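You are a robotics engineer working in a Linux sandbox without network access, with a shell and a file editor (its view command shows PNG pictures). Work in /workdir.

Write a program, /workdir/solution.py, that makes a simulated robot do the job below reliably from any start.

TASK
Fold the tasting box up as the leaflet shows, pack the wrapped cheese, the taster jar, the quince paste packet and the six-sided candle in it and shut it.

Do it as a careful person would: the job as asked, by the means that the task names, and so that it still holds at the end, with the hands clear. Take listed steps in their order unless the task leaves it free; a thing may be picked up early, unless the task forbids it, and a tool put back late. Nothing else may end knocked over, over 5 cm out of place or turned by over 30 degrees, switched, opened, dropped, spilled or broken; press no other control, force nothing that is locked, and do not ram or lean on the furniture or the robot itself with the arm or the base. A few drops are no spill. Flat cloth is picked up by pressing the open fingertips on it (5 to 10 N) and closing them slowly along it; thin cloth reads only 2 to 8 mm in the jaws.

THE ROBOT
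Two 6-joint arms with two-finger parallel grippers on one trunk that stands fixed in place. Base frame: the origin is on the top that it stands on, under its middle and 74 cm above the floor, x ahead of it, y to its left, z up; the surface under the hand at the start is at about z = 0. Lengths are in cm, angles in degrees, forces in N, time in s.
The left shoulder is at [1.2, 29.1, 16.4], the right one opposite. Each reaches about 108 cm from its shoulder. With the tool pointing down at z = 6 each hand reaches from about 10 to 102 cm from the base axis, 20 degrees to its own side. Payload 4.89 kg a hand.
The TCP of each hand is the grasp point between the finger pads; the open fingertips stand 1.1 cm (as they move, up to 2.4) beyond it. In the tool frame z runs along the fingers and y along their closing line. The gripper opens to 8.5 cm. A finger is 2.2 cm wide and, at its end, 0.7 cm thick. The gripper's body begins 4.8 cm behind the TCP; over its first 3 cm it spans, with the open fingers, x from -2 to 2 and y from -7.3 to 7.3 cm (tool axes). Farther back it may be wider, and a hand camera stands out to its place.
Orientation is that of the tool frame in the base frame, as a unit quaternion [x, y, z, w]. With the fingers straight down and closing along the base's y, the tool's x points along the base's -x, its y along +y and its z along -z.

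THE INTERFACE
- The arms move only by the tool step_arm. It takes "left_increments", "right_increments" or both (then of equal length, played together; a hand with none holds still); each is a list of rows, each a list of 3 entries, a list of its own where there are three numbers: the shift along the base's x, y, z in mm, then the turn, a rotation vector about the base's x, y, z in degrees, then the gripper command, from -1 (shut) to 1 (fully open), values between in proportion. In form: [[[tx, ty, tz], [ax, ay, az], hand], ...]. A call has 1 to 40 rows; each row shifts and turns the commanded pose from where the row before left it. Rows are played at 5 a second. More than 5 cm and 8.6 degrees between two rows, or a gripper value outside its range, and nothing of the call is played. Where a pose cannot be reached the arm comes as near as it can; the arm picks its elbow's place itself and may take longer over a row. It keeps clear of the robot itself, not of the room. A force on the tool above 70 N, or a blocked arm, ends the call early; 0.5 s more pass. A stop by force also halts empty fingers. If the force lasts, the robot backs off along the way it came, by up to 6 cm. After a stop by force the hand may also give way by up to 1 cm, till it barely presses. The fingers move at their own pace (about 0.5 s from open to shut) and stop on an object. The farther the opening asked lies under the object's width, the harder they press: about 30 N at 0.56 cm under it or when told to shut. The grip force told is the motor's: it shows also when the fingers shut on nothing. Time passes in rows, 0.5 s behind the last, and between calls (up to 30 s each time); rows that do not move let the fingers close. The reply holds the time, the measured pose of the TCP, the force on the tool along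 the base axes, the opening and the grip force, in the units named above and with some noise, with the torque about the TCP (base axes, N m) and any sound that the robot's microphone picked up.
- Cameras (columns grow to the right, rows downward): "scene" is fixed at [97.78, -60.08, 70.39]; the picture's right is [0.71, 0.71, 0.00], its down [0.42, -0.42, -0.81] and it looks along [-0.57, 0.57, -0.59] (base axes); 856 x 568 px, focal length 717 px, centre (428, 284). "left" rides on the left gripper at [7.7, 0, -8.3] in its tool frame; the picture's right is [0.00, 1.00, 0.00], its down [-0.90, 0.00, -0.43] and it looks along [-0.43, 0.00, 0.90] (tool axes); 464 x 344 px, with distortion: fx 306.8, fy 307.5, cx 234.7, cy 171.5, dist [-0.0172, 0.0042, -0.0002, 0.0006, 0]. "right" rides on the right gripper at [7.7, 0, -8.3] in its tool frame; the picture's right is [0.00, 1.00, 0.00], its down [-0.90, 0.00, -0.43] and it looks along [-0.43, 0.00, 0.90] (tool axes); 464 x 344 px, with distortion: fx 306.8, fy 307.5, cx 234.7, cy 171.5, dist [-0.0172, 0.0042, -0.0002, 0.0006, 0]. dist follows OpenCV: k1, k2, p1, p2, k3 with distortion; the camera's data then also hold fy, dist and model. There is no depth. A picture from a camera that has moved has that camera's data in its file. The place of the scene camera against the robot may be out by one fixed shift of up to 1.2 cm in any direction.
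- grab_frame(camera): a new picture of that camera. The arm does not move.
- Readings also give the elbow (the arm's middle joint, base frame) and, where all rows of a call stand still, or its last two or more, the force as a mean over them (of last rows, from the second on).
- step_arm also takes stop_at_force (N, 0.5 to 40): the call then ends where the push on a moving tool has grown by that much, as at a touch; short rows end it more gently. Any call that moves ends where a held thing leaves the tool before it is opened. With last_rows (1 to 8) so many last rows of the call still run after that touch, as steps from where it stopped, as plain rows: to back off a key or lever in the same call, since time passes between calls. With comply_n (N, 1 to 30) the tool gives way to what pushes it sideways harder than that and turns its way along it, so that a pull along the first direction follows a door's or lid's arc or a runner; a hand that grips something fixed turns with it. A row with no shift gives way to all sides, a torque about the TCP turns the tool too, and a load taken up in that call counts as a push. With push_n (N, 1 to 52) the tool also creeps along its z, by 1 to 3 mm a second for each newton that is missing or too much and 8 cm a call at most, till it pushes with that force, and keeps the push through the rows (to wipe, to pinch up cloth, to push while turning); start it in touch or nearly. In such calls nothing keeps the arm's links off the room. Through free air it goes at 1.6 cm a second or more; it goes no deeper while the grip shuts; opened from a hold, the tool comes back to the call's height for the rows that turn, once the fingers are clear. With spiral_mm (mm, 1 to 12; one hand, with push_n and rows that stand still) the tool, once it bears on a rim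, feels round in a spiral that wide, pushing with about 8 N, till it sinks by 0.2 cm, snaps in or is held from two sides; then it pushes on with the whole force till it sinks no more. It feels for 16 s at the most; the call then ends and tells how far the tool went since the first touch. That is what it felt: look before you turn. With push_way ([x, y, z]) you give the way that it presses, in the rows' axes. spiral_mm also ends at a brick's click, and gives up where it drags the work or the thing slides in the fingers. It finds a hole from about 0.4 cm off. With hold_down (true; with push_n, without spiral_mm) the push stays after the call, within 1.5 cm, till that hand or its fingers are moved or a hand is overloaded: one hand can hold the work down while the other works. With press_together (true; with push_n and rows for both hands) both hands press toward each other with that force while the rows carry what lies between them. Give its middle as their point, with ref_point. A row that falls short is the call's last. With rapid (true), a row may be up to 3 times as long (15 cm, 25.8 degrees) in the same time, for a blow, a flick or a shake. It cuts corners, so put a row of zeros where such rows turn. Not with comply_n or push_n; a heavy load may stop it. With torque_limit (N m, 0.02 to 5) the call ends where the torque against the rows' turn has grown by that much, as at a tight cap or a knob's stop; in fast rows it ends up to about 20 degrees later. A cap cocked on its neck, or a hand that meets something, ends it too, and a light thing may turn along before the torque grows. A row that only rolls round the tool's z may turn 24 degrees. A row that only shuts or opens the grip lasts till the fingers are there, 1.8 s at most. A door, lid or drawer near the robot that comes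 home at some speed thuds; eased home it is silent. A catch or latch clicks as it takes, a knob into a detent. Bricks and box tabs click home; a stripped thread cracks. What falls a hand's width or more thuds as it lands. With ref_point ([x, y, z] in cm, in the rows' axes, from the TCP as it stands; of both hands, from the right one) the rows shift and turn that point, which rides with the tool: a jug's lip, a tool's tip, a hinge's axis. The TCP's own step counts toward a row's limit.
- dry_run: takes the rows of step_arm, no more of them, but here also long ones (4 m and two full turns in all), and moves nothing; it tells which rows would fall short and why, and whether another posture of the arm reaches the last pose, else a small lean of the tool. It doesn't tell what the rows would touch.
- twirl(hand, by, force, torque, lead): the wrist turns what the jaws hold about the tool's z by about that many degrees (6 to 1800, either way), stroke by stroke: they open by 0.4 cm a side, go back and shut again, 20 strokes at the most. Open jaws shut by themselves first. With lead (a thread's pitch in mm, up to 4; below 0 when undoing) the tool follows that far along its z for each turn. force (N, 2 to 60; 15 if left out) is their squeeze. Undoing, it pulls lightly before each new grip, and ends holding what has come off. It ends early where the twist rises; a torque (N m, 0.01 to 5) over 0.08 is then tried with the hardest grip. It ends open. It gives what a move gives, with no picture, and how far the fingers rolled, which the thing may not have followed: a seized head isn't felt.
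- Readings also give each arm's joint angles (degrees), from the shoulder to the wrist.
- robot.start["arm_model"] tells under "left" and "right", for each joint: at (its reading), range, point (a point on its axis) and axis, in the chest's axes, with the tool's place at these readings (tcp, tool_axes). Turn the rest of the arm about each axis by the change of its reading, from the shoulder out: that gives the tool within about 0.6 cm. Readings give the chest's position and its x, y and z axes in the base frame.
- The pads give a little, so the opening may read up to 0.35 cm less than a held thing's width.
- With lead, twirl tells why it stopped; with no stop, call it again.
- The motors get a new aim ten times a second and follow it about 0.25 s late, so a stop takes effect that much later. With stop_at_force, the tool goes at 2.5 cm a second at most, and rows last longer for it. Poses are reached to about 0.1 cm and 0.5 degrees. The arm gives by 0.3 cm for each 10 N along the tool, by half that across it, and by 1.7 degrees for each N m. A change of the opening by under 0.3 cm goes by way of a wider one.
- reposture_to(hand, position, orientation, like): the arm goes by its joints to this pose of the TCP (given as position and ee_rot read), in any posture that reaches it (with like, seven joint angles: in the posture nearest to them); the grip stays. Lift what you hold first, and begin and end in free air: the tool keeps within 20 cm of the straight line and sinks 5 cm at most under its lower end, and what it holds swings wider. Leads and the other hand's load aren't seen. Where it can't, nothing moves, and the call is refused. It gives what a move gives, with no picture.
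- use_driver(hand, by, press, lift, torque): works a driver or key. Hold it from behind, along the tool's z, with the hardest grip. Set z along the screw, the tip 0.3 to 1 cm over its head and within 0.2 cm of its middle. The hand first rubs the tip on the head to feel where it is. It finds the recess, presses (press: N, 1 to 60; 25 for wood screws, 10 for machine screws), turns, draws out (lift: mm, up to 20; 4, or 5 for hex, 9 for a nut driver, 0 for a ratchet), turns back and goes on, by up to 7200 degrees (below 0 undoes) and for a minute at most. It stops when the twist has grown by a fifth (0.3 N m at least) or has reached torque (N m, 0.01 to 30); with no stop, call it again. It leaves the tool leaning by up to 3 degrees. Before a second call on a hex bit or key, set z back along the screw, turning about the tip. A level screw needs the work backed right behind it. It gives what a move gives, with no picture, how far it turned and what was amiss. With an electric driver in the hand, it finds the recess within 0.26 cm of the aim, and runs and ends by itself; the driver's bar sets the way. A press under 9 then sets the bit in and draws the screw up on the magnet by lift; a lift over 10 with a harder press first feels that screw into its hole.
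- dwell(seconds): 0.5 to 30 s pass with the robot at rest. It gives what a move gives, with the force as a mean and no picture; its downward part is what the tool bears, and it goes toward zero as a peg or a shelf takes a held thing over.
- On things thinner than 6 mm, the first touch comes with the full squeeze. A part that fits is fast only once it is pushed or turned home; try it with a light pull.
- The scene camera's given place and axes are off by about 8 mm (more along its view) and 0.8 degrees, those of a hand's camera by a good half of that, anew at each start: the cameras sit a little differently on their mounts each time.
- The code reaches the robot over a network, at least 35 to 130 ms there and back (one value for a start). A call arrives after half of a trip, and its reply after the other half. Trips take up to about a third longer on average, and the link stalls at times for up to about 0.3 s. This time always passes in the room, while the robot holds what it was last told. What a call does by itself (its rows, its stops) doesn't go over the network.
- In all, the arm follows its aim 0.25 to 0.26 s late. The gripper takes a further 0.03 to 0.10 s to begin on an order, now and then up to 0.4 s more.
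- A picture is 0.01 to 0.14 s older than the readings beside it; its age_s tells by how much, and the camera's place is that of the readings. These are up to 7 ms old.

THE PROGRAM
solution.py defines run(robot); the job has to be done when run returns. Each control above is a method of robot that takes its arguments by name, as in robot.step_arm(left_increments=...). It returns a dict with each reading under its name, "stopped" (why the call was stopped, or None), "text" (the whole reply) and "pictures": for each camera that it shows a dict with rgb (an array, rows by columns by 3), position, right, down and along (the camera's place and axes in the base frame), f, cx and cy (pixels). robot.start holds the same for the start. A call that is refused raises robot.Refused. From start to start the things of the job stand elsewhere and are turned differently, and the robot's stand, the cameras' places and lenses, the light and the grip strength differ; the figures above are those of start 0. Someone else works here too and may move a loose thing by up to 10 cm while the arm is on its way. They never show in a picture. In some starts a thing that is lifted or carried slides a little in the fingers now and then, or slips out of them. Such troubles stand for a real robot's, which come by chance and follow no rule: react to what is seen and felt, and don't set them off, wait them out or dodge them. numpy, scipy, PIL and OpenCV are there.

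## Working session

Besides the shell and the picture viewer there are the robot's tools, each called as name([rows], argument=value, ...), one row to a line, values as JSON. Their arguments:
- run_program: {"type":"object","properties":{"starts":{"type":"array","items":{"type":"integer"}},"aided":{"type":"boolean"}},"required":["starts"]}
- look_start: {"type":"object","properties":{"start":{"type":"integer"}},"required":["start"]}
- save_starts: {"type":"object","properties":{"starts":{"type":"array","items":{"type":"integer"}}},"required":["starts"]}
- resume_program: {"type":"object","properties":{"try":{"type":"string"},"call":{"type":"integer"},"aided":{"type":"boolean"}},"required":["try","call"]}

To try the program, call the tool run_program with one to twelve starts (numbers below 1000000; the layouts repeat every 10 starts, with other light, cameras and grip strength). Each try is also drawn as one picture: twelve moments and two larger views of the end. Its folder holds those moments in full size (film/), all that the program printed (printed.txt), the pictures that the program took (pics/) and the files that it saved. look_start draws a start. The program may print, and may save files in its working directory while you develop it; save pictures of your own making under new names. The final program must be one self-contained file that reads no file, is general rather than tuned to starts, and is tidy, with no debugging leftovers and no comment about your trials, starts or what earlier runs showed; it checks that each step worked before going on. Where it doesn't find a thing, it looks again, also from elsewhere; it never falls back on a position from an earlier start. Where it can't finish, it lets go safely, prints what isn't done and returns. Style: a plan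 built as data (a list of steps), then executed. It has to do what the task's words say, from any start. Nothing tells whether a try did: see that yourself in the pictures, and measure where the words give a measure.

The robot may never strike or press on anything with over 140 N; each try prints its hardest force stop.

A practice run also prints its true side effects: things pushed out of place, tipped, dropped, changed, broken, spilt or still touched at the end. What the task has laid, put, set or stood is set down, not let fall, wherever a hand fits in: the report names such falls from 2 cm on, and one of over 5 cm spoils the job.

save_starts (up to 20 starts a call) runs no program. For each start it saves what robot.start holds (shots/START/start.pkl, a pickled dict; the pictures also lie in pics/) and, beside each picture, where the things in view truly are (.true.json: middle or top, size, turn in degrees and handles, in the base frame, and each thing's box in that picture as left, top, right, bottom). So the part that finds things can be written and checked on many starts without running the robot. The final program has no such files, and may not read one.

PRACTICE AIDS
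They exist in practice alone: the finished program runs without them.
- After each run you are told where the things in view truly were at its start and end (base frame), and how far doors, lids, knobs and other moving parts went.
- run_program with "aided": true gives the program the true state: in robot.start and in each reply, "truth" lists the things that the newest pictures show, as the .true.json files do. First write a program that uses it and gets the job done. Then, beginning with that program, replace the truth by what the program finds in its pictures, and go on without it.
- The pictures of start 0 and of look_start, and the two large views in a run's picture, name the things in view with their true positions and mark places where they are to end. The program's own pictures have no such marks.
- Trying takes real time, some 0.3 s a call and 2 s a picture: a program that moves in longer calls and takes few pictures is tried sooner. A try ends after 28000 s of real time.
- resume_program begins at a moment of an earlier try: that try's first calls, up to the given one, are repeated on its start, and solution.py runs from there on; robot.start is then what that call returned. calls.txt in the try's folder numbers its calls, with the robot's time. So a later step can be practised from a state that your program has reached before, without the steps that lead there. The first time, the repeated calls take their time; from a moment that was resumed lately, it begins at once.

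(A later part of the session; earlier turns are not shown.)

```bash
cd /workdir; ls -la . src dev | head -120
```

```text
.:
total 56
drwxr-xr-x  9 agent agent  4096 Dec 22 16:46 .
drwxr-xr-x 22 root  root   4096 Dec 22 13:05 ..
drwxr-xr-x  2 agent agent  4096 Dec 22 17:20 dev
drwxr-xr-x  2 agent agent  4096 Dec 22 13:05 pics
drwxr-xr-x 57 agent agent  4096 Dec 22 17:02 runs
drwxr-xr-x 12 agent agent  4096 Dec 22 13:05 shots
-rw-r--r--  1 agent agent 11550 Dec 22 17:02 solution.py
drwxr-xr-x  2 agent agent  4096 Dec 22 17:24 src
drwxr-xr-x  3 agent agent  4096 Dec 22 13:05 start0
drwxr-xr-x  2 agent agent  4096 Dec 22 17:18 v

dev:
total 224
drwxr-xr-x 2 agent agent 4096 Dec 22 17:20 .
drwxr-xr-x 9 agent agent 4096 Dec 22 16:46 ..
-rw-r--r-- 1 agent agent  944 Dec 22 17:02 d1.py
-rw-r--r-- 1 agent agent 1063 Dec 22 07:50 e1.py
-rw-r--r-- 1 agent agent 1507 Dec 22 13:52 e10.py
-rw-r--r-- 1 agent agent 1462 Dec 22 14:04 e11.py
-rw-r--r-- 1 agent agent  383 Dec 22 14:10 e12.py
-rw-r--r-- 1 agent agent  805 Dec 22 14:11 e13.py
-rw-r--r-- 1 agent agent  918 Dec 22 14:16 e14.py
-rw-r--r-- 1 agent agent 1518 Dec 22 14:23 e15.py
-rw-r--r-- 1 agent agent 1064 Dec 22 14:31 e16.py
-rw-r--r-- 1 agent agent 1660 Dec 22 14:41 e17.py
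-rw-r--r-- 1 agent agent  278 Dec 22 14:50 e18.py
-rw-r--r-- 1 agent agent   71 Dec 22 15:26 e19.py
-rw-r--r-- 1 agent agent 1282 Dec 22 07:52 e2.py
-rw-r--r-- 1 agent agent  731 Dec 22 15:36 e20.py
-rw-r--r-- 1 agent agent  972 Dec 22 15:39 e21.py
-rw-r--r-- 1 agent agent  660 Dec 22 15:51 e22.py
-rw-r--r-- 1 agent agent  562 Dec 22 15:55 e23.py
-rw-r--r-- 1 agent agent 1263 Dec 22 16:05 e24.py
-rw-r--r-- 1 agent agent  857 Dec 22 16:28 e25.py
-rw-r--r-- 1 agent agent 1079 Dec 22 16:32 e26.py
-rw-r--r-- 1 agent agent 1132 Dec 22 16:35 e27.py
-rw-r--r-- 1 agent agent 1173 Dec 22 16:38 e28.py
-rw-r--r-- 1 agent agent 2322 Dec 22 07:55 e3.py
-rw-r--r-- 1 agent agent 1826 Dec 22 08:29 e4.py
-rw-r--r-- 1 agent agent 1713 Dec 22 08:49 e5.py
-rw-r--r-- 1 agent agent 2528 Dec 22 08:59 e6.py
-rw-r--r-- 1 agent agent 1898 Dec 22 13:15 e7.py
-rw-r--r-- 1 agent agent 1250 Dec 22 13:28 e8.py
-rw-r--r-- 1 agent agent 1897 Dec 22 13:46 e9.py
-rw-r--r-- 1 agent agent 1673 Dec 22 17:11 feas.py
-rw-r--r-- 1 agent agent 4647 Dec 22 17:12 feas2.py
-rw-r--r-- 1 agent agent 5909 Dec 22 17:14 feas3.py
-rw-r--r-- 1 agent agent 3754 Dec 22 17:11 geo.py
-rw-r--r-- 1 agent agent  821 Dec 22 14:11 hv.py
-rw-r--r-- 1 agent agent  967 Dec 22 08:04 kin.py
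-rw-r--r-- 1 agent agent 1423 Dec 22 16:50 mock0.py
-rw-r--r-- 1 agent agent  704 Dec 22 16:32 mont.py
-rw-r--r-- 1 agent agent 1589 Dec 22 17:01 mos.py
-rw-r--r-- 1 agent agent 5556 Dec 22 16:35 ops.py
-rw-r--r-- 1 agent agent 1091 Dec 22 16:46 ov.py
-rw-r--r-- 1 agent agent  504 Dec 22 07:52 rect.py
-rw-r--r-- 1 agent agent 1529 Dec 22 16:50 s1.py
-rw-r--r-- 1 agent agent  538 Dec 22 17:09 t1.py
-rw-r--r-- 1 agent agent 1243 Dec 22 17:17 t2.py
-rw-r--r-- 1 agent agent  901 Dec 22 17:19 t3.py
-rw-r--r-- 1 agent agent  893 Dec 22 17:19 t4.py
-rw-r--r-- 1 agent agent 1092 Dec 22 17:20 t5.py
-rw-r--r-- 1 agent agent 1462 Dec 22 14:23 top.py
-rw-r--r-- 1 agent agent 1993 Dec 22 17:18 vt.py
-rw-r--r-- 1 agent agent 7783 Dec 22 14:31 xlib.py

src:
total 56
drwxr-xr-x 2 agent agent  4096 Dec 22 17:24 .
drwxr-xr-x 9 agent agent  4096 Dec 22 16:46 ..
-rw-r--r-- 1 agent agent  7523 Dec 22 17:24 a_geometry.py
-rw-r--r-- 1 agent agent  3525 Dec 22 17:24 b_motion.py
-rw-r--r-- 1 agent agent  5077 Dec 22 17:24 c_box.py
-rw-r--r-- 1 agent agent 13936 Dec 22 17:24 d_sight.py
-rw-r--r-- 1 agent agent 11764 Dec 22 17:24 e_room.py
```

```bash
cd /workdir; cat src/a_geometry.py src/b_motion.py
```

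```text
"""Folds the tasting box as its leaflet shows, packs the four things in it and shuts it."""
import re
from collections import namedtuple
from contextlib import contextmanager
from itertools import product

import cv2
import numpy as np
from scipy.ndimage import map_coordinates
from scipy.sparse.csgraph import dijkstra
from scipy.spatial.transform import Rotation

# ---------------------------------------------------------------- geometry (cm, degrees)

HANDS = ('left', 'right')
X, Y, UP = np.eye(3)
OPEN = 8.5

Pose = namedtuple('Pose', 'p R w')          # TCP, tool axes, opening


def sind(a):
    return np.sin(np.radians(a))


def cosd(a):
    return np.cos(np.radians(a))


def unit(v):
    return np.asarray(v, float) / np.linalg.norm(v)


def wrap(a):
    return (a + 180) % 360 - 180


def other(hand):
    return HANDS[hand == 'left']


def steps(a, b, size):
    """Values from a to b, both included, at most `size` apart."""
    return np.linspace(a, b, max(1, int(np.ceil(abs(b - a) / size))) + 1)


def turn(yaw):
    """Rotation matrices about the vertical."""
    c, s, o = cosd(yaw), sind(yaw), np.zeros_like(yaw, float)
    return np.stack([np.stack(row, -1) for row in ((c, -s, o), (s, c, o), (o, o, o + 1))], -2)


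def put(place, points):
    """Points of a thing's own frame in the base frame; a place is (x, y, yaw)."""
    return np.asarray(points, float) @ turn(place[2]).T + [place[0], place[1], 0]


def take(place, points):
    """Points of the base frame in a thing's own frame."""
    return (np.asarray(points, float) - [place[0], place[1], 0]) @ turn(place[2])


def tool(along, camera):
    """Tool axes with the fingers pointing `along` and the camera towards `camera`."""
    z = unit(along)
    x = unit(np.asarray(camera, float) - z * (z @ camera))
    return np.column_stack([x, np.cross(z, x), z])


def tip_length(w):
    """How far the fingertips stand beyond the TCP at an opening."""
    return np.sqrt(32.5 - (w / 2 - .6) ** 2) - 3.29


def tip_pose(tip, along, camera, w=0.):
    """The pose that has the middle between the fingertips at `tip`."""
    R = tool(along, camera)
    return Pose(np.asarray(tip, float) - tip_length(w) * R[:, 2], R, w)


def heading(azimuth):
    return np.array([cosd(azimuth), sind(azimuth), 0])


def leaning(tip, lean, azimuth, roll=0., w=0.):
    """A hand that leans towards an azimuth; its camera is `roll` degrees on from that side."""
    along = -UP * cosd(lean) - heading(azimuth) * sind(lean)
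    return tip_pose(tip, along, cosd(roll) * heading(azimuth) + sind(roll) * heading(azimuth + 90), w)


def placed(place, pose):
    return Pose(put(place, pose.p), turn(place[2]) @ pose.R, pose.w)


def moved(pose, shift=0., w=None):
    return Pose(pose.p + shift, pose.R, pose.w if w is None else w)


# ---------------------------------------------------------------- the arms

SHOULDER = np.array([6, 42, 16.39])
MIRROR = {'left': np.array([1., 1, 1]), 'right': np.array([1., -1, 1])}
JOINT_RANGE = np.array([[-170, 170], [-95, 112], [2, 164], [-66, 273], [12, 168], [-175, 175]], float)
UPPER, FORE, OFFSET, WRIST, REACH = 42.5, 39.2, 13.4, 10., 24.2


def dot(a, b):
    return (a * b).sum(-1)


def arm_plane(q1):
    o = np.zeros_like(q1)
    return np.stack([cosd(q1), -sind(q1), o], -1), np.stack([sind(q1), cosd(q1), o], -1)


def joints(hand, p, R):
    """Joint angles for tool poses (any leading shape); NaN where a pose is out of reach."""
    z, x = R[..., 2] * MIRROR[hand], R[..., 0] * MIRROR[hand]
    wrist = p * MIRROR[hand] - REACH * z - SHOULDER
    with np.errstate(invalid='ignore', divide='ignore'):
        q1 = -np.degrees(np.arctan2(wrist[..., 1], wrist[..., 0])
                         + np.arcsin(OFFSET / np.hypot(wrist[..., 0], wrist[..., 1])))
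        e, n = arm_plane(q1)
        q5 = np.degrees(np.arccos(-dot(z, n)))
        a = np.degrees(np.arctan2(-dot(z, e), -z[..., 2]))
        u = cosd(a)[..., None] * e - sind(a)[..., None] * UP
        r, h = dot(wrist - WRIST * u, e), wrist[..., 2] - WRIST * u[..., 2]
        q3 = np.degrees(np.arccos((r * r + h * h - UPPER ** 2 - FORE ** 2) / (2 * UPPER * FORE)))
    q2 = np.degrees(np.arctan2(r, h) - np.arctan2(FORE * sind(q3), UPPER + FORE * cosd(q3)))
    q6 = np.degrees(np.arctan2(dot(np.cross(u, x), z), -dot(u, x)))
    return np.stack([wrap(q1), q2, q3, (q2 + q3 - a + 66) % 360 - 66, q5, q6], -1)


def skeleton(q):
    """The left arm's sideways axis, elbow, wrist point, wrist axis and tool axes z and x."""
    c = [q[..., i, None] for i in range(6)]
    e, n = arm_plane(q[..., 0])
    elbow = SHOULDER + UPPER * (sind(c[1]) * e + cosd(c[1]) * UP)
    wrist = elbow + FORE * (sind(c[1] + c[2]) * e + cosd(c[1] + c[2]) * UP)
    a = c[1] + c[2] - c[3]
    u = cosd(a) * e - sind(a) * UP
    z = -sind(c[4]) * (sind(a) * e + cosd(a) * UP) - cosd(c[4]) * n
    return n, elbow, wrist, u, z, np.cross(z, u) * sind(c[5]) - u * cosd(c[5])


def tool_at(hand, q):
    n, _, wrist, u, z, x = skeleton(q)
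    z, x = z * MIRROR[hand], x * MIRROR[hand]
    return (wrist - OFFSET * n + WRIST * u) * MIRROR[hand] + REACH * z, np.stack([x, np.cross(z, x), z], -1)


# The arm as balls: first the links from the shoulder out, then the gripper, last the fingers.
LINK_RADII = [7, 6.5] + [6.3] * 2 + [5.2] * 6 + [5.8] * 3 + [4.2] * 7 + [4.4] * 6
GRIPPER = np.array([[0, 0, -26.5, 4.2], [0, 0, -21.5, 4.3], [0, 0, -16.5, 4.1], [0, 0, -12, 3.9], [0, 0, -8, 3.7],
                    [8.2, 0, -9.5, 2.6], [5, 0, -11, 1.8], [-4.2, 1.2, -9.8, 2.1], [-4.2, -1.2, -9.8, 2.1]])
RADII = np.array(LINK_RADII + list(GRIPPER[:, 3]) + [1.9, 1.6, 1.1, 1.1] * 2)
ROOT, OUTER, LINKS, HAND = slice(0, 8), slice(20, None), slice(0, len(LINK_RADII)), slice(len(LINK_RADII), None)
FINGERS = np.isin(np.arange(len(RADII)), len(RADII) - np.array([1, 2, 5, 6]))


def hand_balls(tcp, x, z, w):
    y, w = np.cross(z, x), np.asarray(w, float)[..., None]
    tip = tip_length(w)
    finger = ((4.5 + .13 * w, -5.8), (1.9 + .38 * w, tip - 5.6), (w / 2 + .2, tip - 2.8), (w / 2 + .1, tip - .9))
    return np.stack([tcp + a * x + b * y + c * z for a, b, c, _ in GRIPPER]
                    + [tcp + s * b * y + c * z for s in (1, -1) for b, c in finger], -2)


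def balls(hand, q, w):
    """Middles of the arm's balls for joint angles (..., 6) and openings (...)."""
    n, elbow, wrist, u, z, x = skeleton(q)
    top = SHOULDER + 0 * n
    links = ([top - 11 * UP, top + UP, top - 8 * n, top - 15.5 * n]
             + [top + (elbow - top) * t - 13.8 * n for t in np.arange(1, 7) / 7]
             + [elbow - d * n for d in (2, 8, 14.5)]
             + [elbow + (wrist - elbow) * t - .7 * n for t in np.arange(1, 8) / 8]
             + [wrist - d * n for d in (-1.5, 3.5, 8.5)]
             + [wrist - OFFSET * n + d * u for d in (-1.5, 2.5, 6.5)])
    tcp = wrist - OFFSET * n + WRIST * u + REACH * z
    return np.concatenate([np.stack(links, -2), hand_balls(tcp, x, z, w)], -2) * MIRROR[hand]


def arm_balls(hand, poses):
    """The balls of an arm in each of some poses."""
    p, R, w = map(np.array, zip(*poses))
    return balls(hand, joints(hand, p, R), w)


def gap(a, ra, b, rb):
    """The least distance between two sets of balls."""
    d2 = dot(a, a)[..., :, None] + dot(b, b)[..., None, :] - 2 * a @ np.swapaxes(b, -1, -2)
    return (np.sqrt(np.maximum(d2, 0)) - ra[:, None] - rb).min((-1, -2))


MAST = np.array([[0, 0, 2.5, 6.2], [5, 0, 10.5, 3.8], [0, 0, 10.5, 4], [-6, 0, 10.5, 3.8]]
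                + [[-.2 * (z - 13), 0, z, 3.2] for z in range(15, 90, 5)])


# ---------------------------------------------------------------- moving the arms

class Trouble(Exception):
    """A step did not go as planned."""


class Arms:
    """Plays lists of poses and keeps track of what the arms were told and what they feel."""

    def __init__(self, robot):
        self.robot = robot
        self.last = robot.start
        self.heard = []
        self.aim = {hand: self.pose(hand) for hand in HANDS}

    def pose(self, hand):
        R = Rotation.from_quat(self.last[hand + '_ee_rot']).as_matrix()
        return Pose(np.array(self.last[hand + '_position']), R, min(OPEN, self.width(hand)))

    def width(self, hand):
        return max(0., self.last[hand + '_grip_width'])

    def force(self, hand):
        return np.array(self.last[hand + '_ft_force'])

    def settle(self, hand):
        """Takes the measured pose as the commanded one; true in free air and after a stop."""
        self.aim[hand] = moved(self.pose(hand), w=self.aim[hand].w)

    def rows(self, hand, way, speed):
        """The rows along a way, each with the pose that it ends at."""
        rows, a = [], self.aim[hand]
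        for b in way:
            shift = b.p - a.p
            spin = Rotation.from_matrix(b.R @ a.R.T).as_rotvec(degrees=True)
            n = max(1, int(np.ceil(max(np.linalg.norm(shift) / speed, np.linalg.norm(spin) / 8))))
            row = [list(shift * 10 / n), list(spin / n), float(np.clip(2 * b.w / OPEN - 1, -1, 1))]
            rows += [(row, b)] * n
            a = b
        return rows

    def play(self, ways, speed=3., still=1, **options):
        """Moves along {hand: poses}; tells whether a touch that was asked for ended the move."""
        rows = {hand: self.rows(hand, way, speed) for hand, way in ways.items()}
        count = max(map(len, rows.values())) + still
        for some in rows.values():
            some += [([[0, 0, 0], [0, 0, 0], some[-1][0][2]], some[-1][1])] * (count - len(some))
        for first in range(0, count, 40):
            part = {hand + '_increments': [row for row, _ in some[first:first + 40]] for hand, some in rows.items()}
            self.last = self.robot.step_arm(**part, **options)
            self.heard += re.findall(r'\w+', ' '.join(re.findall(r'heard: (.*)', self.last['text'])))
            stop = self.last['stopped']
            if not stop:
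                continue
            row = re.search(r'row (\d+)', stop)
            done = min(count, first + (int(row.group(1)) if row else 1)) - 1
            for hand, some in rows.items():
                self.aim[hand] = moved(self.pose(hand), w=some[done][1].w)
            if 'as much as was asked' in stop:
                return True
            if 'left the tool' not in stop:
                raise Trouble(stop)
            rest = {hand: list({id(pose): pose for _, pose in some[done:]}.values()) for hand, some in rows.items()}
            return self.play(rest, speed, still, **options)
        self.aim.update({hand: way[-1] for hand, way in ways.items()})
        return False

    def go(self, hand, *way, **options):
        return self.play({hand: list(way)}, **options)

    def shift(self, hand, by, w=None, **options):
        return self.go(hand, moved(self.aim[hand], by, w), **options)

    def touch(self, hand, by, force=3):
        return self.shift(hand, by, speed=.2, still=0, stop_at_force=force)

    def feel(self, hand):
        """The force on a hand at rest, as a mean."""
        self.shift(hand, 0, still=4)
        return self.force(hand)
```

```bash
cd /workdir; cat src/c_box.py src/e_room.py
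```

```text
# ---------------------------------------------------------------- the box, the leaflet and the things

# The box's frame has its origin under the middle of the base and y towards the lid.
RIGHT, LEFT, BACK, FRONT = 1, -1, 1, -1
SIDE_NAME, END_NAME = {RIGHT: 'right', LEFT: 'left'}, {BACK: 'back', FRONT: 'front'}
CARD, WALL, LID, FLAP, WING = .3, 5.3, 18.29, 4.4, 4.5
SIDE_X, EAR_Y, FRONT_Y, BACK_Y, WING_X = 9.12, 9.3, -9.7, 9.65, 8.7
LID_Y = BACK_Y + WALL
FLAP_Y = LID_Y + LID

Panel = namedtuple('Panel', 'parent at out outline')       # the crease's place and the way from it to the panel


def both_sides(*half):
    return list(half) + [(-x, y) for x, y in reversed(half)]


PANELS = {
    'base': Panel(None, (0, BACK_Y), (0, -1), both_sides((SIDE_X, FRONT_Y), (SIDE_X, BACK_Y))),
    'front wall': Panel('base', (0, FRONT_Y), (0, -1), both_sides((9.1, -15), (9.1, FRONT_Y))),
    'wall top': Panel('front wall', (0, -15), (0, -1), both_sides((8.9, -15.62), (8.9, -15))),
    'inner wall': Panel('wall top', (0, -15.62), (0, -1), both_sides((8.6, -20.72), (8.9, -15.62))),
    'back wall': Panel('base', (0, BACK_Y), (0, 1), both_sides((9.1, BACK_Y), (9.1, LID_Y))),
    'lid': Panel('back wall', (0, LID_Y), (0, 1), both_sides((WING_X, LID_Y), (WING_X, FLAP_Y))),
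    'flap': Panel('lid', (0, FLAP_Y), (0, 1), both_sides((8.25, FLAP_Y), (7.05, 37.68))),
}
for side, word in SIDE_NAME.items():
    PANELS[f'{word} side'] = Panel('base', (side * SIDE_X, 0), (side, 0), np.array(
        [(SIDE_X, -EAR_Y), (14.48, -EAR_Y), (14.48, EAR_Y), (SIDE_X, EAR_Y)]) * (side, 1))
    PANELS[f'{word} wing'] = Panel('lid', (side * WING_X, 0), (side, 0), np.array(
        [(WING_X, 15.3), (10, 15.85), (11.2, 17), (12.4, 18.8), (13.25, 20.6), (13.25, 30.75), (WING_X, 32.55)]) * (side, 1))
    for end, which in END_NAME.items():
        PANELS[f'{word} {which} ear'] = Panel(f'{word} side', (0, end * EAR_Y), (0, end), np.array(
            [(9.32, EAR_Y), (14.26, EAR_Y), (14.26, 13.3), (13.3, 15.27), (9.32, 15.27)]) * (side, end))


def panel_frames(place, angles):
    """For each panel the rotation and shift from the flat blank to the base frame."""
    frames = {None: (turn(place[2]), put(place, [0, 0, 0]))}
    for name, panel in PANELS.items():
        R, t = frames[panel.parent]
        x, y = panel.out
        K, a = np.array([[0, 0, -x], [0, 0, -y], [x, y, 0]]), angles.get(name, 0)
        bend, at = np.eye(3) + sind(a) * K + (1 - cosd(a)) * K @ K, np.array([*panel.at, CARD / 2])
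        frames[name] = R @ bend, t + R @ (at - bend @ at)
    return frames


def panel_corners(angles):
    """The corners of each panel in the box's frame."""
    frames = panel_frames((0, 0, 0), angles)
    return {name: np.asarray(panel.outline) @ frames[name][0][:, :2].T + frames[name][1] for name, panel in PANELS.items()}


def box_slabs(place, angles):
    """The panels as slabs: middle, axes and half sizes."""
    frames, slabs = panel_frames(place, angles), []
    for name, panel in PANELS.items():
        (R, t), low, high = frames[name], np.min(panel.outline, 0), np.max(panel.outline, 0)
        slabs.append((R @ [*(low + high) / 2, CARD / 2] + t, R, np.array([*(high - low) / 2, CARD / 2])))
    return slabs


def slab_gap(points, slabs):
    """The distance from each point to the nearest slab."""
    least = np.full(points.shape[:-1], 99. ** 2)
    for middle, R, half in slabs:
        beyond = np.maximum(np.abs((points - middle) @ R) - half, 0)
        least = np.minimum(least, np.einsum('...i,...i', beyond, beyond))
    return np.sqrt(least)


# The leaflet's frame has its origin under the middle of the board's lower edge and y towards its back.
BOARD_WIDTH, BOARD_LENGTH, BOARD_SLOPE, FOOT = 42., 29.7, 63., 19.3
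BOARD_UP = np.array([0, cosd(BOARD_SLOPE), sind(BOARD_SLOPE)])


def leaflet_slabs(place):
    R = turn(place[2])
    board = R @ np.column_stack([X, BOARD_UP, np.cross(X, BOARD_UP)])
    return [(put(place, BOARD_UP * BOARD_LENGTH / 2), board, np.array([BOARD_WIDTH / 2, BOARD_LENGTH / 2, .3])),
            (put(place, [0, FOOT / 2, 0]), R, np.array([BOARD_WIDTH / 2, FOOT / 2, .5])),
            (put(place, [0, 13, 7]), R, np.array([1, 5, 7]))]


def polygon(corners, width):
    """A regular outline that is `width` across its flats, with a flat towards x."""
    a = (np.arange(corners) + .5) * 360 / corners
    return np.column_stack([cosd(a), sind(a)]) * width / 2 / cosd(180 / corners)


# Each thing is gripped across its own x; after `period` degrees it looks the same again.
Thing = namedtuple('Thing', 'outline height period middle rim')
THINGS = {
    'cheese': Thing(polygon(24, 5.2), 2.8, 15, 'white', 'white'),
    'jar': Thing(polygon(24, 4.8), 3.1, 15, 'white', 'yellow'),
    'quince paste': Thing(np.array(both_sides((2.2, -3.3), (2.2, 3.3))), 2.4, 180, 'red', 'red'),
    'candle': Thing(polygon(6, 4.3), 2.6, 60, 'yellow', 'yellow'),
}


def thing_slab(name, place):
    thing = THINGS[name]
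    return put(place, [0, 0, thing.height / 2]), turn(place[2]), np.array([*thing.outline.max(0), thing.height / 2])


# ---------------------------------------------------------------- planning

ORIGIN = np.zeros((1, 3))
FEET = np.array([[0, 0, 6.3], [6, 42, 7.7], [6, -42, 7.7]])        # x, y, radius of the mast's and the arms' feet
TIGHT, ROOMY, AMPLE = .6, 1.8, 4.                                  # clearances: to go on, to aim for, and enough

Part = namedtuple('Part', 'way helps')                             # key poses of one hand, and choices for the other
Variant = namedtuple('Variant', 'how parts edges')                 # edges: where the fingers go down beside the card
Choice = namedtuple('Choice', 'score hand how ways helps')


def stacked(ways):
    """Ways of equal length as one pose of arrays."""
    return Pose(*(np.array([[pose[i] for pose in way] for way in ways]) for i in range(3)))


def spread_over(places, points):
    """Points of the box's frame at each of many places."""
    return np.asarray(points, float) @ np.swapaxes(turn(places[:, 2]), 1, 2) + (places * [1, 1, 0])[:, None]


def seen_from(places, points):
    """Points of the base frame in the box's frame at each of many places."""
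    return (points - (places * [1, 1, 0])[:, None]) @ turn(places[:, 2])


class Footprint:
    """How far it is from some panels, seen from above, in any of some states."""

    def __init__(self, states, names=PANELS):
        chart = np.ones((400, 400), np.uint8)
        for corners, name in product(map(panel_corners, states), names):
            cv2.fillConvexPoly(chart, np.int32(np.rint(corners[name][:, 1::-1] * 2 + 200)), 0)
        self.far = np.minimum(cv2.distanceTransform(chart, cv2.DIST_L2, 5) / 2, 99)

    def gaps(self, places, circles):
        """The gap to each circle (x, y, radius) at each place."""
        cells = np.clip(np.rint(seen_from(places, circles * [1, 1, 0]) * 2 + 200), 0, 399).astype(int)
        return self.far[cells[..., 0], cells[..., 1]] - circles[:, 2]


class Room:
    """What is known of the table and of all that is on it."""

    def __init__(self):
        self.table = self.leaflet = self.place = None
        self.angles, self.locked = {}, set()
        self.things, self.packed = {}, set()

    def inside(self, points):
        """How far points lie inside the table's edge."""
        place, half = self.table
        return (half - np.abs((points[..., :2] - place[:2]) @ turn(place[2])[:2, :2])).min(-1)

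    def fixed_circles(self):
        rim = border(both_sides((BOARD_WIDTH / 2, 0), (BOARD_WIDTH / 2, FOOT)), 2)[:, :3]
        return np.vstack([FEET, put(self.leaflet, rim) + [0, 0, .5]])

    def thing_circles(self, names):
        return np.reshape([[*self.things[name][:2], np.linalg.norm(THINGS[name].outline, axis=1).max()]
                           for name in names], (-1, 3))

    def slabs(self, things=(), box=False):
        return ((leaflet_slabs(self.leaflet) if self.leaflet is not None else [])
                + [thing_slab(name, self.things[name]) for name in things]
                + (box_slabs(self.place, self.angles) if box and self.place is not None else []))

    @staticmethod
    def clearance(hand, q, w, slabs):
        """An arm's balls, and how clear it is of its joints' stops, the table, the mast, itself and some slabs."""
        B = balls(hand, q, w)
        return B, np.nan_to_num(np.min([
            np.minimum(q - JOINT_RANGE[:, 0], JOINT_RANGE[:, 1] - q).min(-1) / 3,
            (B[..., 2] - RADII)[..., 2:-8].min(-1), gap(B, RADII, MAST[:, :3], MAST[:, 3]),
            gap(B[..., OUTER, :], RADII[OUTER], B[..., ROOT, :], RADII[ROOT]),
            (slab_gap(B, slabs) - RADII).min(-1)], 0), nan=-99)

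    def reach(self, hand, places, ways, slabs, tall=()):
        """An arm's balls and least clearance for each place of the box and each way."""
        ways, R = stacked(ways), turn(places[:, 2])[:, None, None]
        q = joints(hand, (R @ ways.p[..., None])[..., 0] + (places * [1, 1, 0])[:, None, None], R @ ways.R)
        B, clear = self.clearance(hand, q, ways.w, slabs)
        if tall:
            links = seen_from(places, B[..., LINKS, :].reshape(len(places), -1, 3)).reshape(B[..., LINKS, :].shape)
            clear = np.fmin(clear, (slab_gap(links, tall) - RADII[LINKS]).min(-1))
        return B, np.where(np.ptp(q[..., 5], axis=-1) < 180, clear.min(-1), -99)

    def best_help(self, hand, places, part, slabs, tall, least, enough):
        """For each place, the clearance of a part with the best help of the other hand, and which that is."""
        B, own = (a[:, 0] for a in self.reach(hand, places, [part.way], slabs, tall))
        which = np.zeros(len(places), int)
        if part.helps is None:
            return own, which
        best, first = np.full(len(places), -99.), 0
        while first < len(part.helps):
            left = np.flatnonzero((own > least) & (best < np.minimum(own, enough)))
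            if not len(left):
                break
            some = part.helps[first:first + 1 + 300 // len(left)]
            C, clear = self.reach(other(hand), places[left], some, slabs, tall)
            apart = np.nan_to_num(gap(B[left, None], RADII, C, RADII).min(-1), nan=-99)
            clear = np.minimum(np.minimum(clear, apart + 1.5), np.minimum(own[left, None], enough))
            better = clear.max(1) > best[left]
            best[left[better]], which[left[better]] = clear.max(1)[better], first + clear.argmax(1)[better]
            first += len(some)
        return best, which

    def off_the_edge(self, places, variant, margin):
        """Whether the fingers come down either well on the table or well beside it."""
        if not variant.edges:
            return np.ones(len(places), bool)
        return (np.abs(self.inside(spread_over(places, variant.edges))) > margin).all(1)

    def choose(self, step, things):
        """The best way to do a step where the box is, clear of some things; None if there is none."""
        here, slabs, best = self.place[None], self.slabs(things), None
        if (self.inside(put(self.place, step.rests)).min() < 0
                or step.sweep.gaps(here, self.fixed_circles()).min() < 0
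                or step.sweep.gaps(here, self.thing_circles(things)).min(initial=9) < 0):
            return None
        for variant, hand in product(step.options, HANDS):
            if self.off_the_edge(here, variant, 1.4)[0]:
                least = best.score if best else TIGHT
                found = [self.best_help(hand, here, part, slabs, step.tall, least, AMPLE) for part in variant.parts]
                score = min(AMPLE, *(clear[0] for clear, _ in found))
                if score > least:
                    best = Choice(score, hand, variant.how, [part.way for part in variant.parts],
                                  [part.helps and part.helps[i[0]] for part, (_, i) in zip(variant.parts, found)])
        return best

    def suits(self, step, places, need):
        """Whether a step can be done at each of many places."""
        fit = ((self.inside(spread_over(places, step.rests)).min(1) > 1.2)
               & (step.footprint.gaps(places, self.fixed_circles()).min(1) > 1))
        done, slabs = np.zeros(len(places), bool), self.slabs()
        for variant, hand in product(step.options, HANDS):
            left = np.flatnonzero(fit & ~done & self.off_the_edge(places, variant, 2.4))
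            for part in variant.parts:
                if len(left):
                    left = left[self.best_help(hand, places[left], part, slabs, step.tall, need, need + .1)[0] > need]
            done[left] = True
        return done

    def slide_gaps(self, goals, circles):
        """The least gap to each circle on the straight slide to each goal."""
        footprint = Footprint([self.angles])
        return np.min([footprint.gaps(self.place + t * (goals - self.place), circles) for t in steps(1 / 8, 1, 1 / 8)], 0)

    def better_place(self, coming, grips):
        """A place within a straight slide at which the next step, and as many more as may be, can be done."""
        moves = np.array(list(product(range(-24, 37, 2), range(-42, 43, 3), steps(-60, 60, 7.5))))
        goals = self.place + moves
        goals = goals[self.inside(spread_over(goals, coming[0].rests)).min(1) > 1.2]
        circles = self.fixed_circles()
        now = Footprint([self.angles]).gaps(self.place[None], circles)
        goals = goals[(self.slide_gaps(goals, circles) >= np.minimum(now - .3, .6)).all(1)]
        for need in (ROOMY + .7, ROOMY, TIGHT + .5):
            left = goals[self.suits(coming[0], goals, need)] if len(goals) else goals
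            if grips and len(left):
                left = left[np.max([self.grip_clearance(hand, left, grips).max(1) for hand in HANDS], 0) > TIGHT]
            if len(left) >= 8:
                break
        if not len(left):
            return None
        loose = self.thing_circles(self.things)
        cost = (np.linalg.norm((left - self.place)[:, :2], axis=1) + .3 * np.abs(left[:, 2] - self.place[2])
                + 25 * (self.slide_gaps(left, loose) < 1.5).sum(1))
        alive = np.argsort(cost)[:900]
        for step in coming[1:]:
            if len(alive):
                alive = alive[self.suits(step, left[alive], need)]
                cost[alive] -= 6
        return left[cost.argmin()]

    def grip_clearance(self, hand, goals, grips):
        """How clear an arm stays while it slides the box to each goal by each grip."""
        tall = [slab for slab in box_slabs((0, 0, 0), self.angles) if slab[0][2] > 4]
        return np.min([self.reach(hand, self.place + t * (goals - self.place), [[grip] for grip in grips],
                                  self.slabs(), tall)[1] for t in (0, .33, .67, 1)], 0)

    def route(self, hand, start, goal, second, w):
        """Joint angles from one pose to another that keep clear of the room and of the second arm's balls."""
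        slabs = self.slabs(self.things, box=True)
        weights = np.array([1.6, 1.6, 1.2, .7, .7, .5])

        def clearance(q):
            B, clear = self.clearance(hand, q, np.full(len(q), w), slabs)
            return np.fmin(np.minimum(clear, (B[..., 2] - RADII)[:, -8:].min(1) - 1), gap(B, RADII, second, RADII) + .5)

        def free(a, b):
            q = np.linspace(a, b, 2 + int(np.abs((b - a) * weights).max() / 2))
            need = np.minimum(2.2, (ends - .15 + .04 * np.linalg.norm((q[:, None] - nodes[:2]) * weights, axis=2)).min(1))
            return (clearance(q) > need).all()

        vias = [moved(pose, up * UP) for up in (0, 5, 10, 16, 24) for pose in (start, goal)]
        nodes = joints(hand, np.array([pose.p for pose in vias]), np.array([pose.R for pose in vias]))
        ends = clearance(nodes[:2])
        if ends.min() < -50:
            return None
        random = np.random.default_rng(0)
        for count in (0, 60, 300):
            mixed = nodes[random.integers(0, 2, (count, 6)), np.arange(6)]
            nodes = np.vstack([nodes, mixed + random.normal([0, -8, -5, 0, 0, 0], [18, 14, 18, 18, 14, 40], (count, 6))])
            nodes = np.vstack([nodes[:2], nodes[2:][clearance(nodes[2:]) > 2.4]])
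            lengths = np.linalg.norm((nodes[:, None] - nodes) * weights, axis=2) + 8
            for _ in range(20 + count):
                cost, before = dijkstra(lengths, indices=1, return_predecessors=True)
                if np.isinf(cost[0]):
                    break
                path = [0]
                while path[-1] != 1:
                    path.append(before[path[-1]])
                blocked = [(i, j) for i, j in zip(path, path[1:]) if not free(nodes[i], nodes[j])]
                if not blocked:
                    return nodes[path]
                for i, j in blocked:
                    lengths[i, j] = lengths[j, i] = 0
        return None
```

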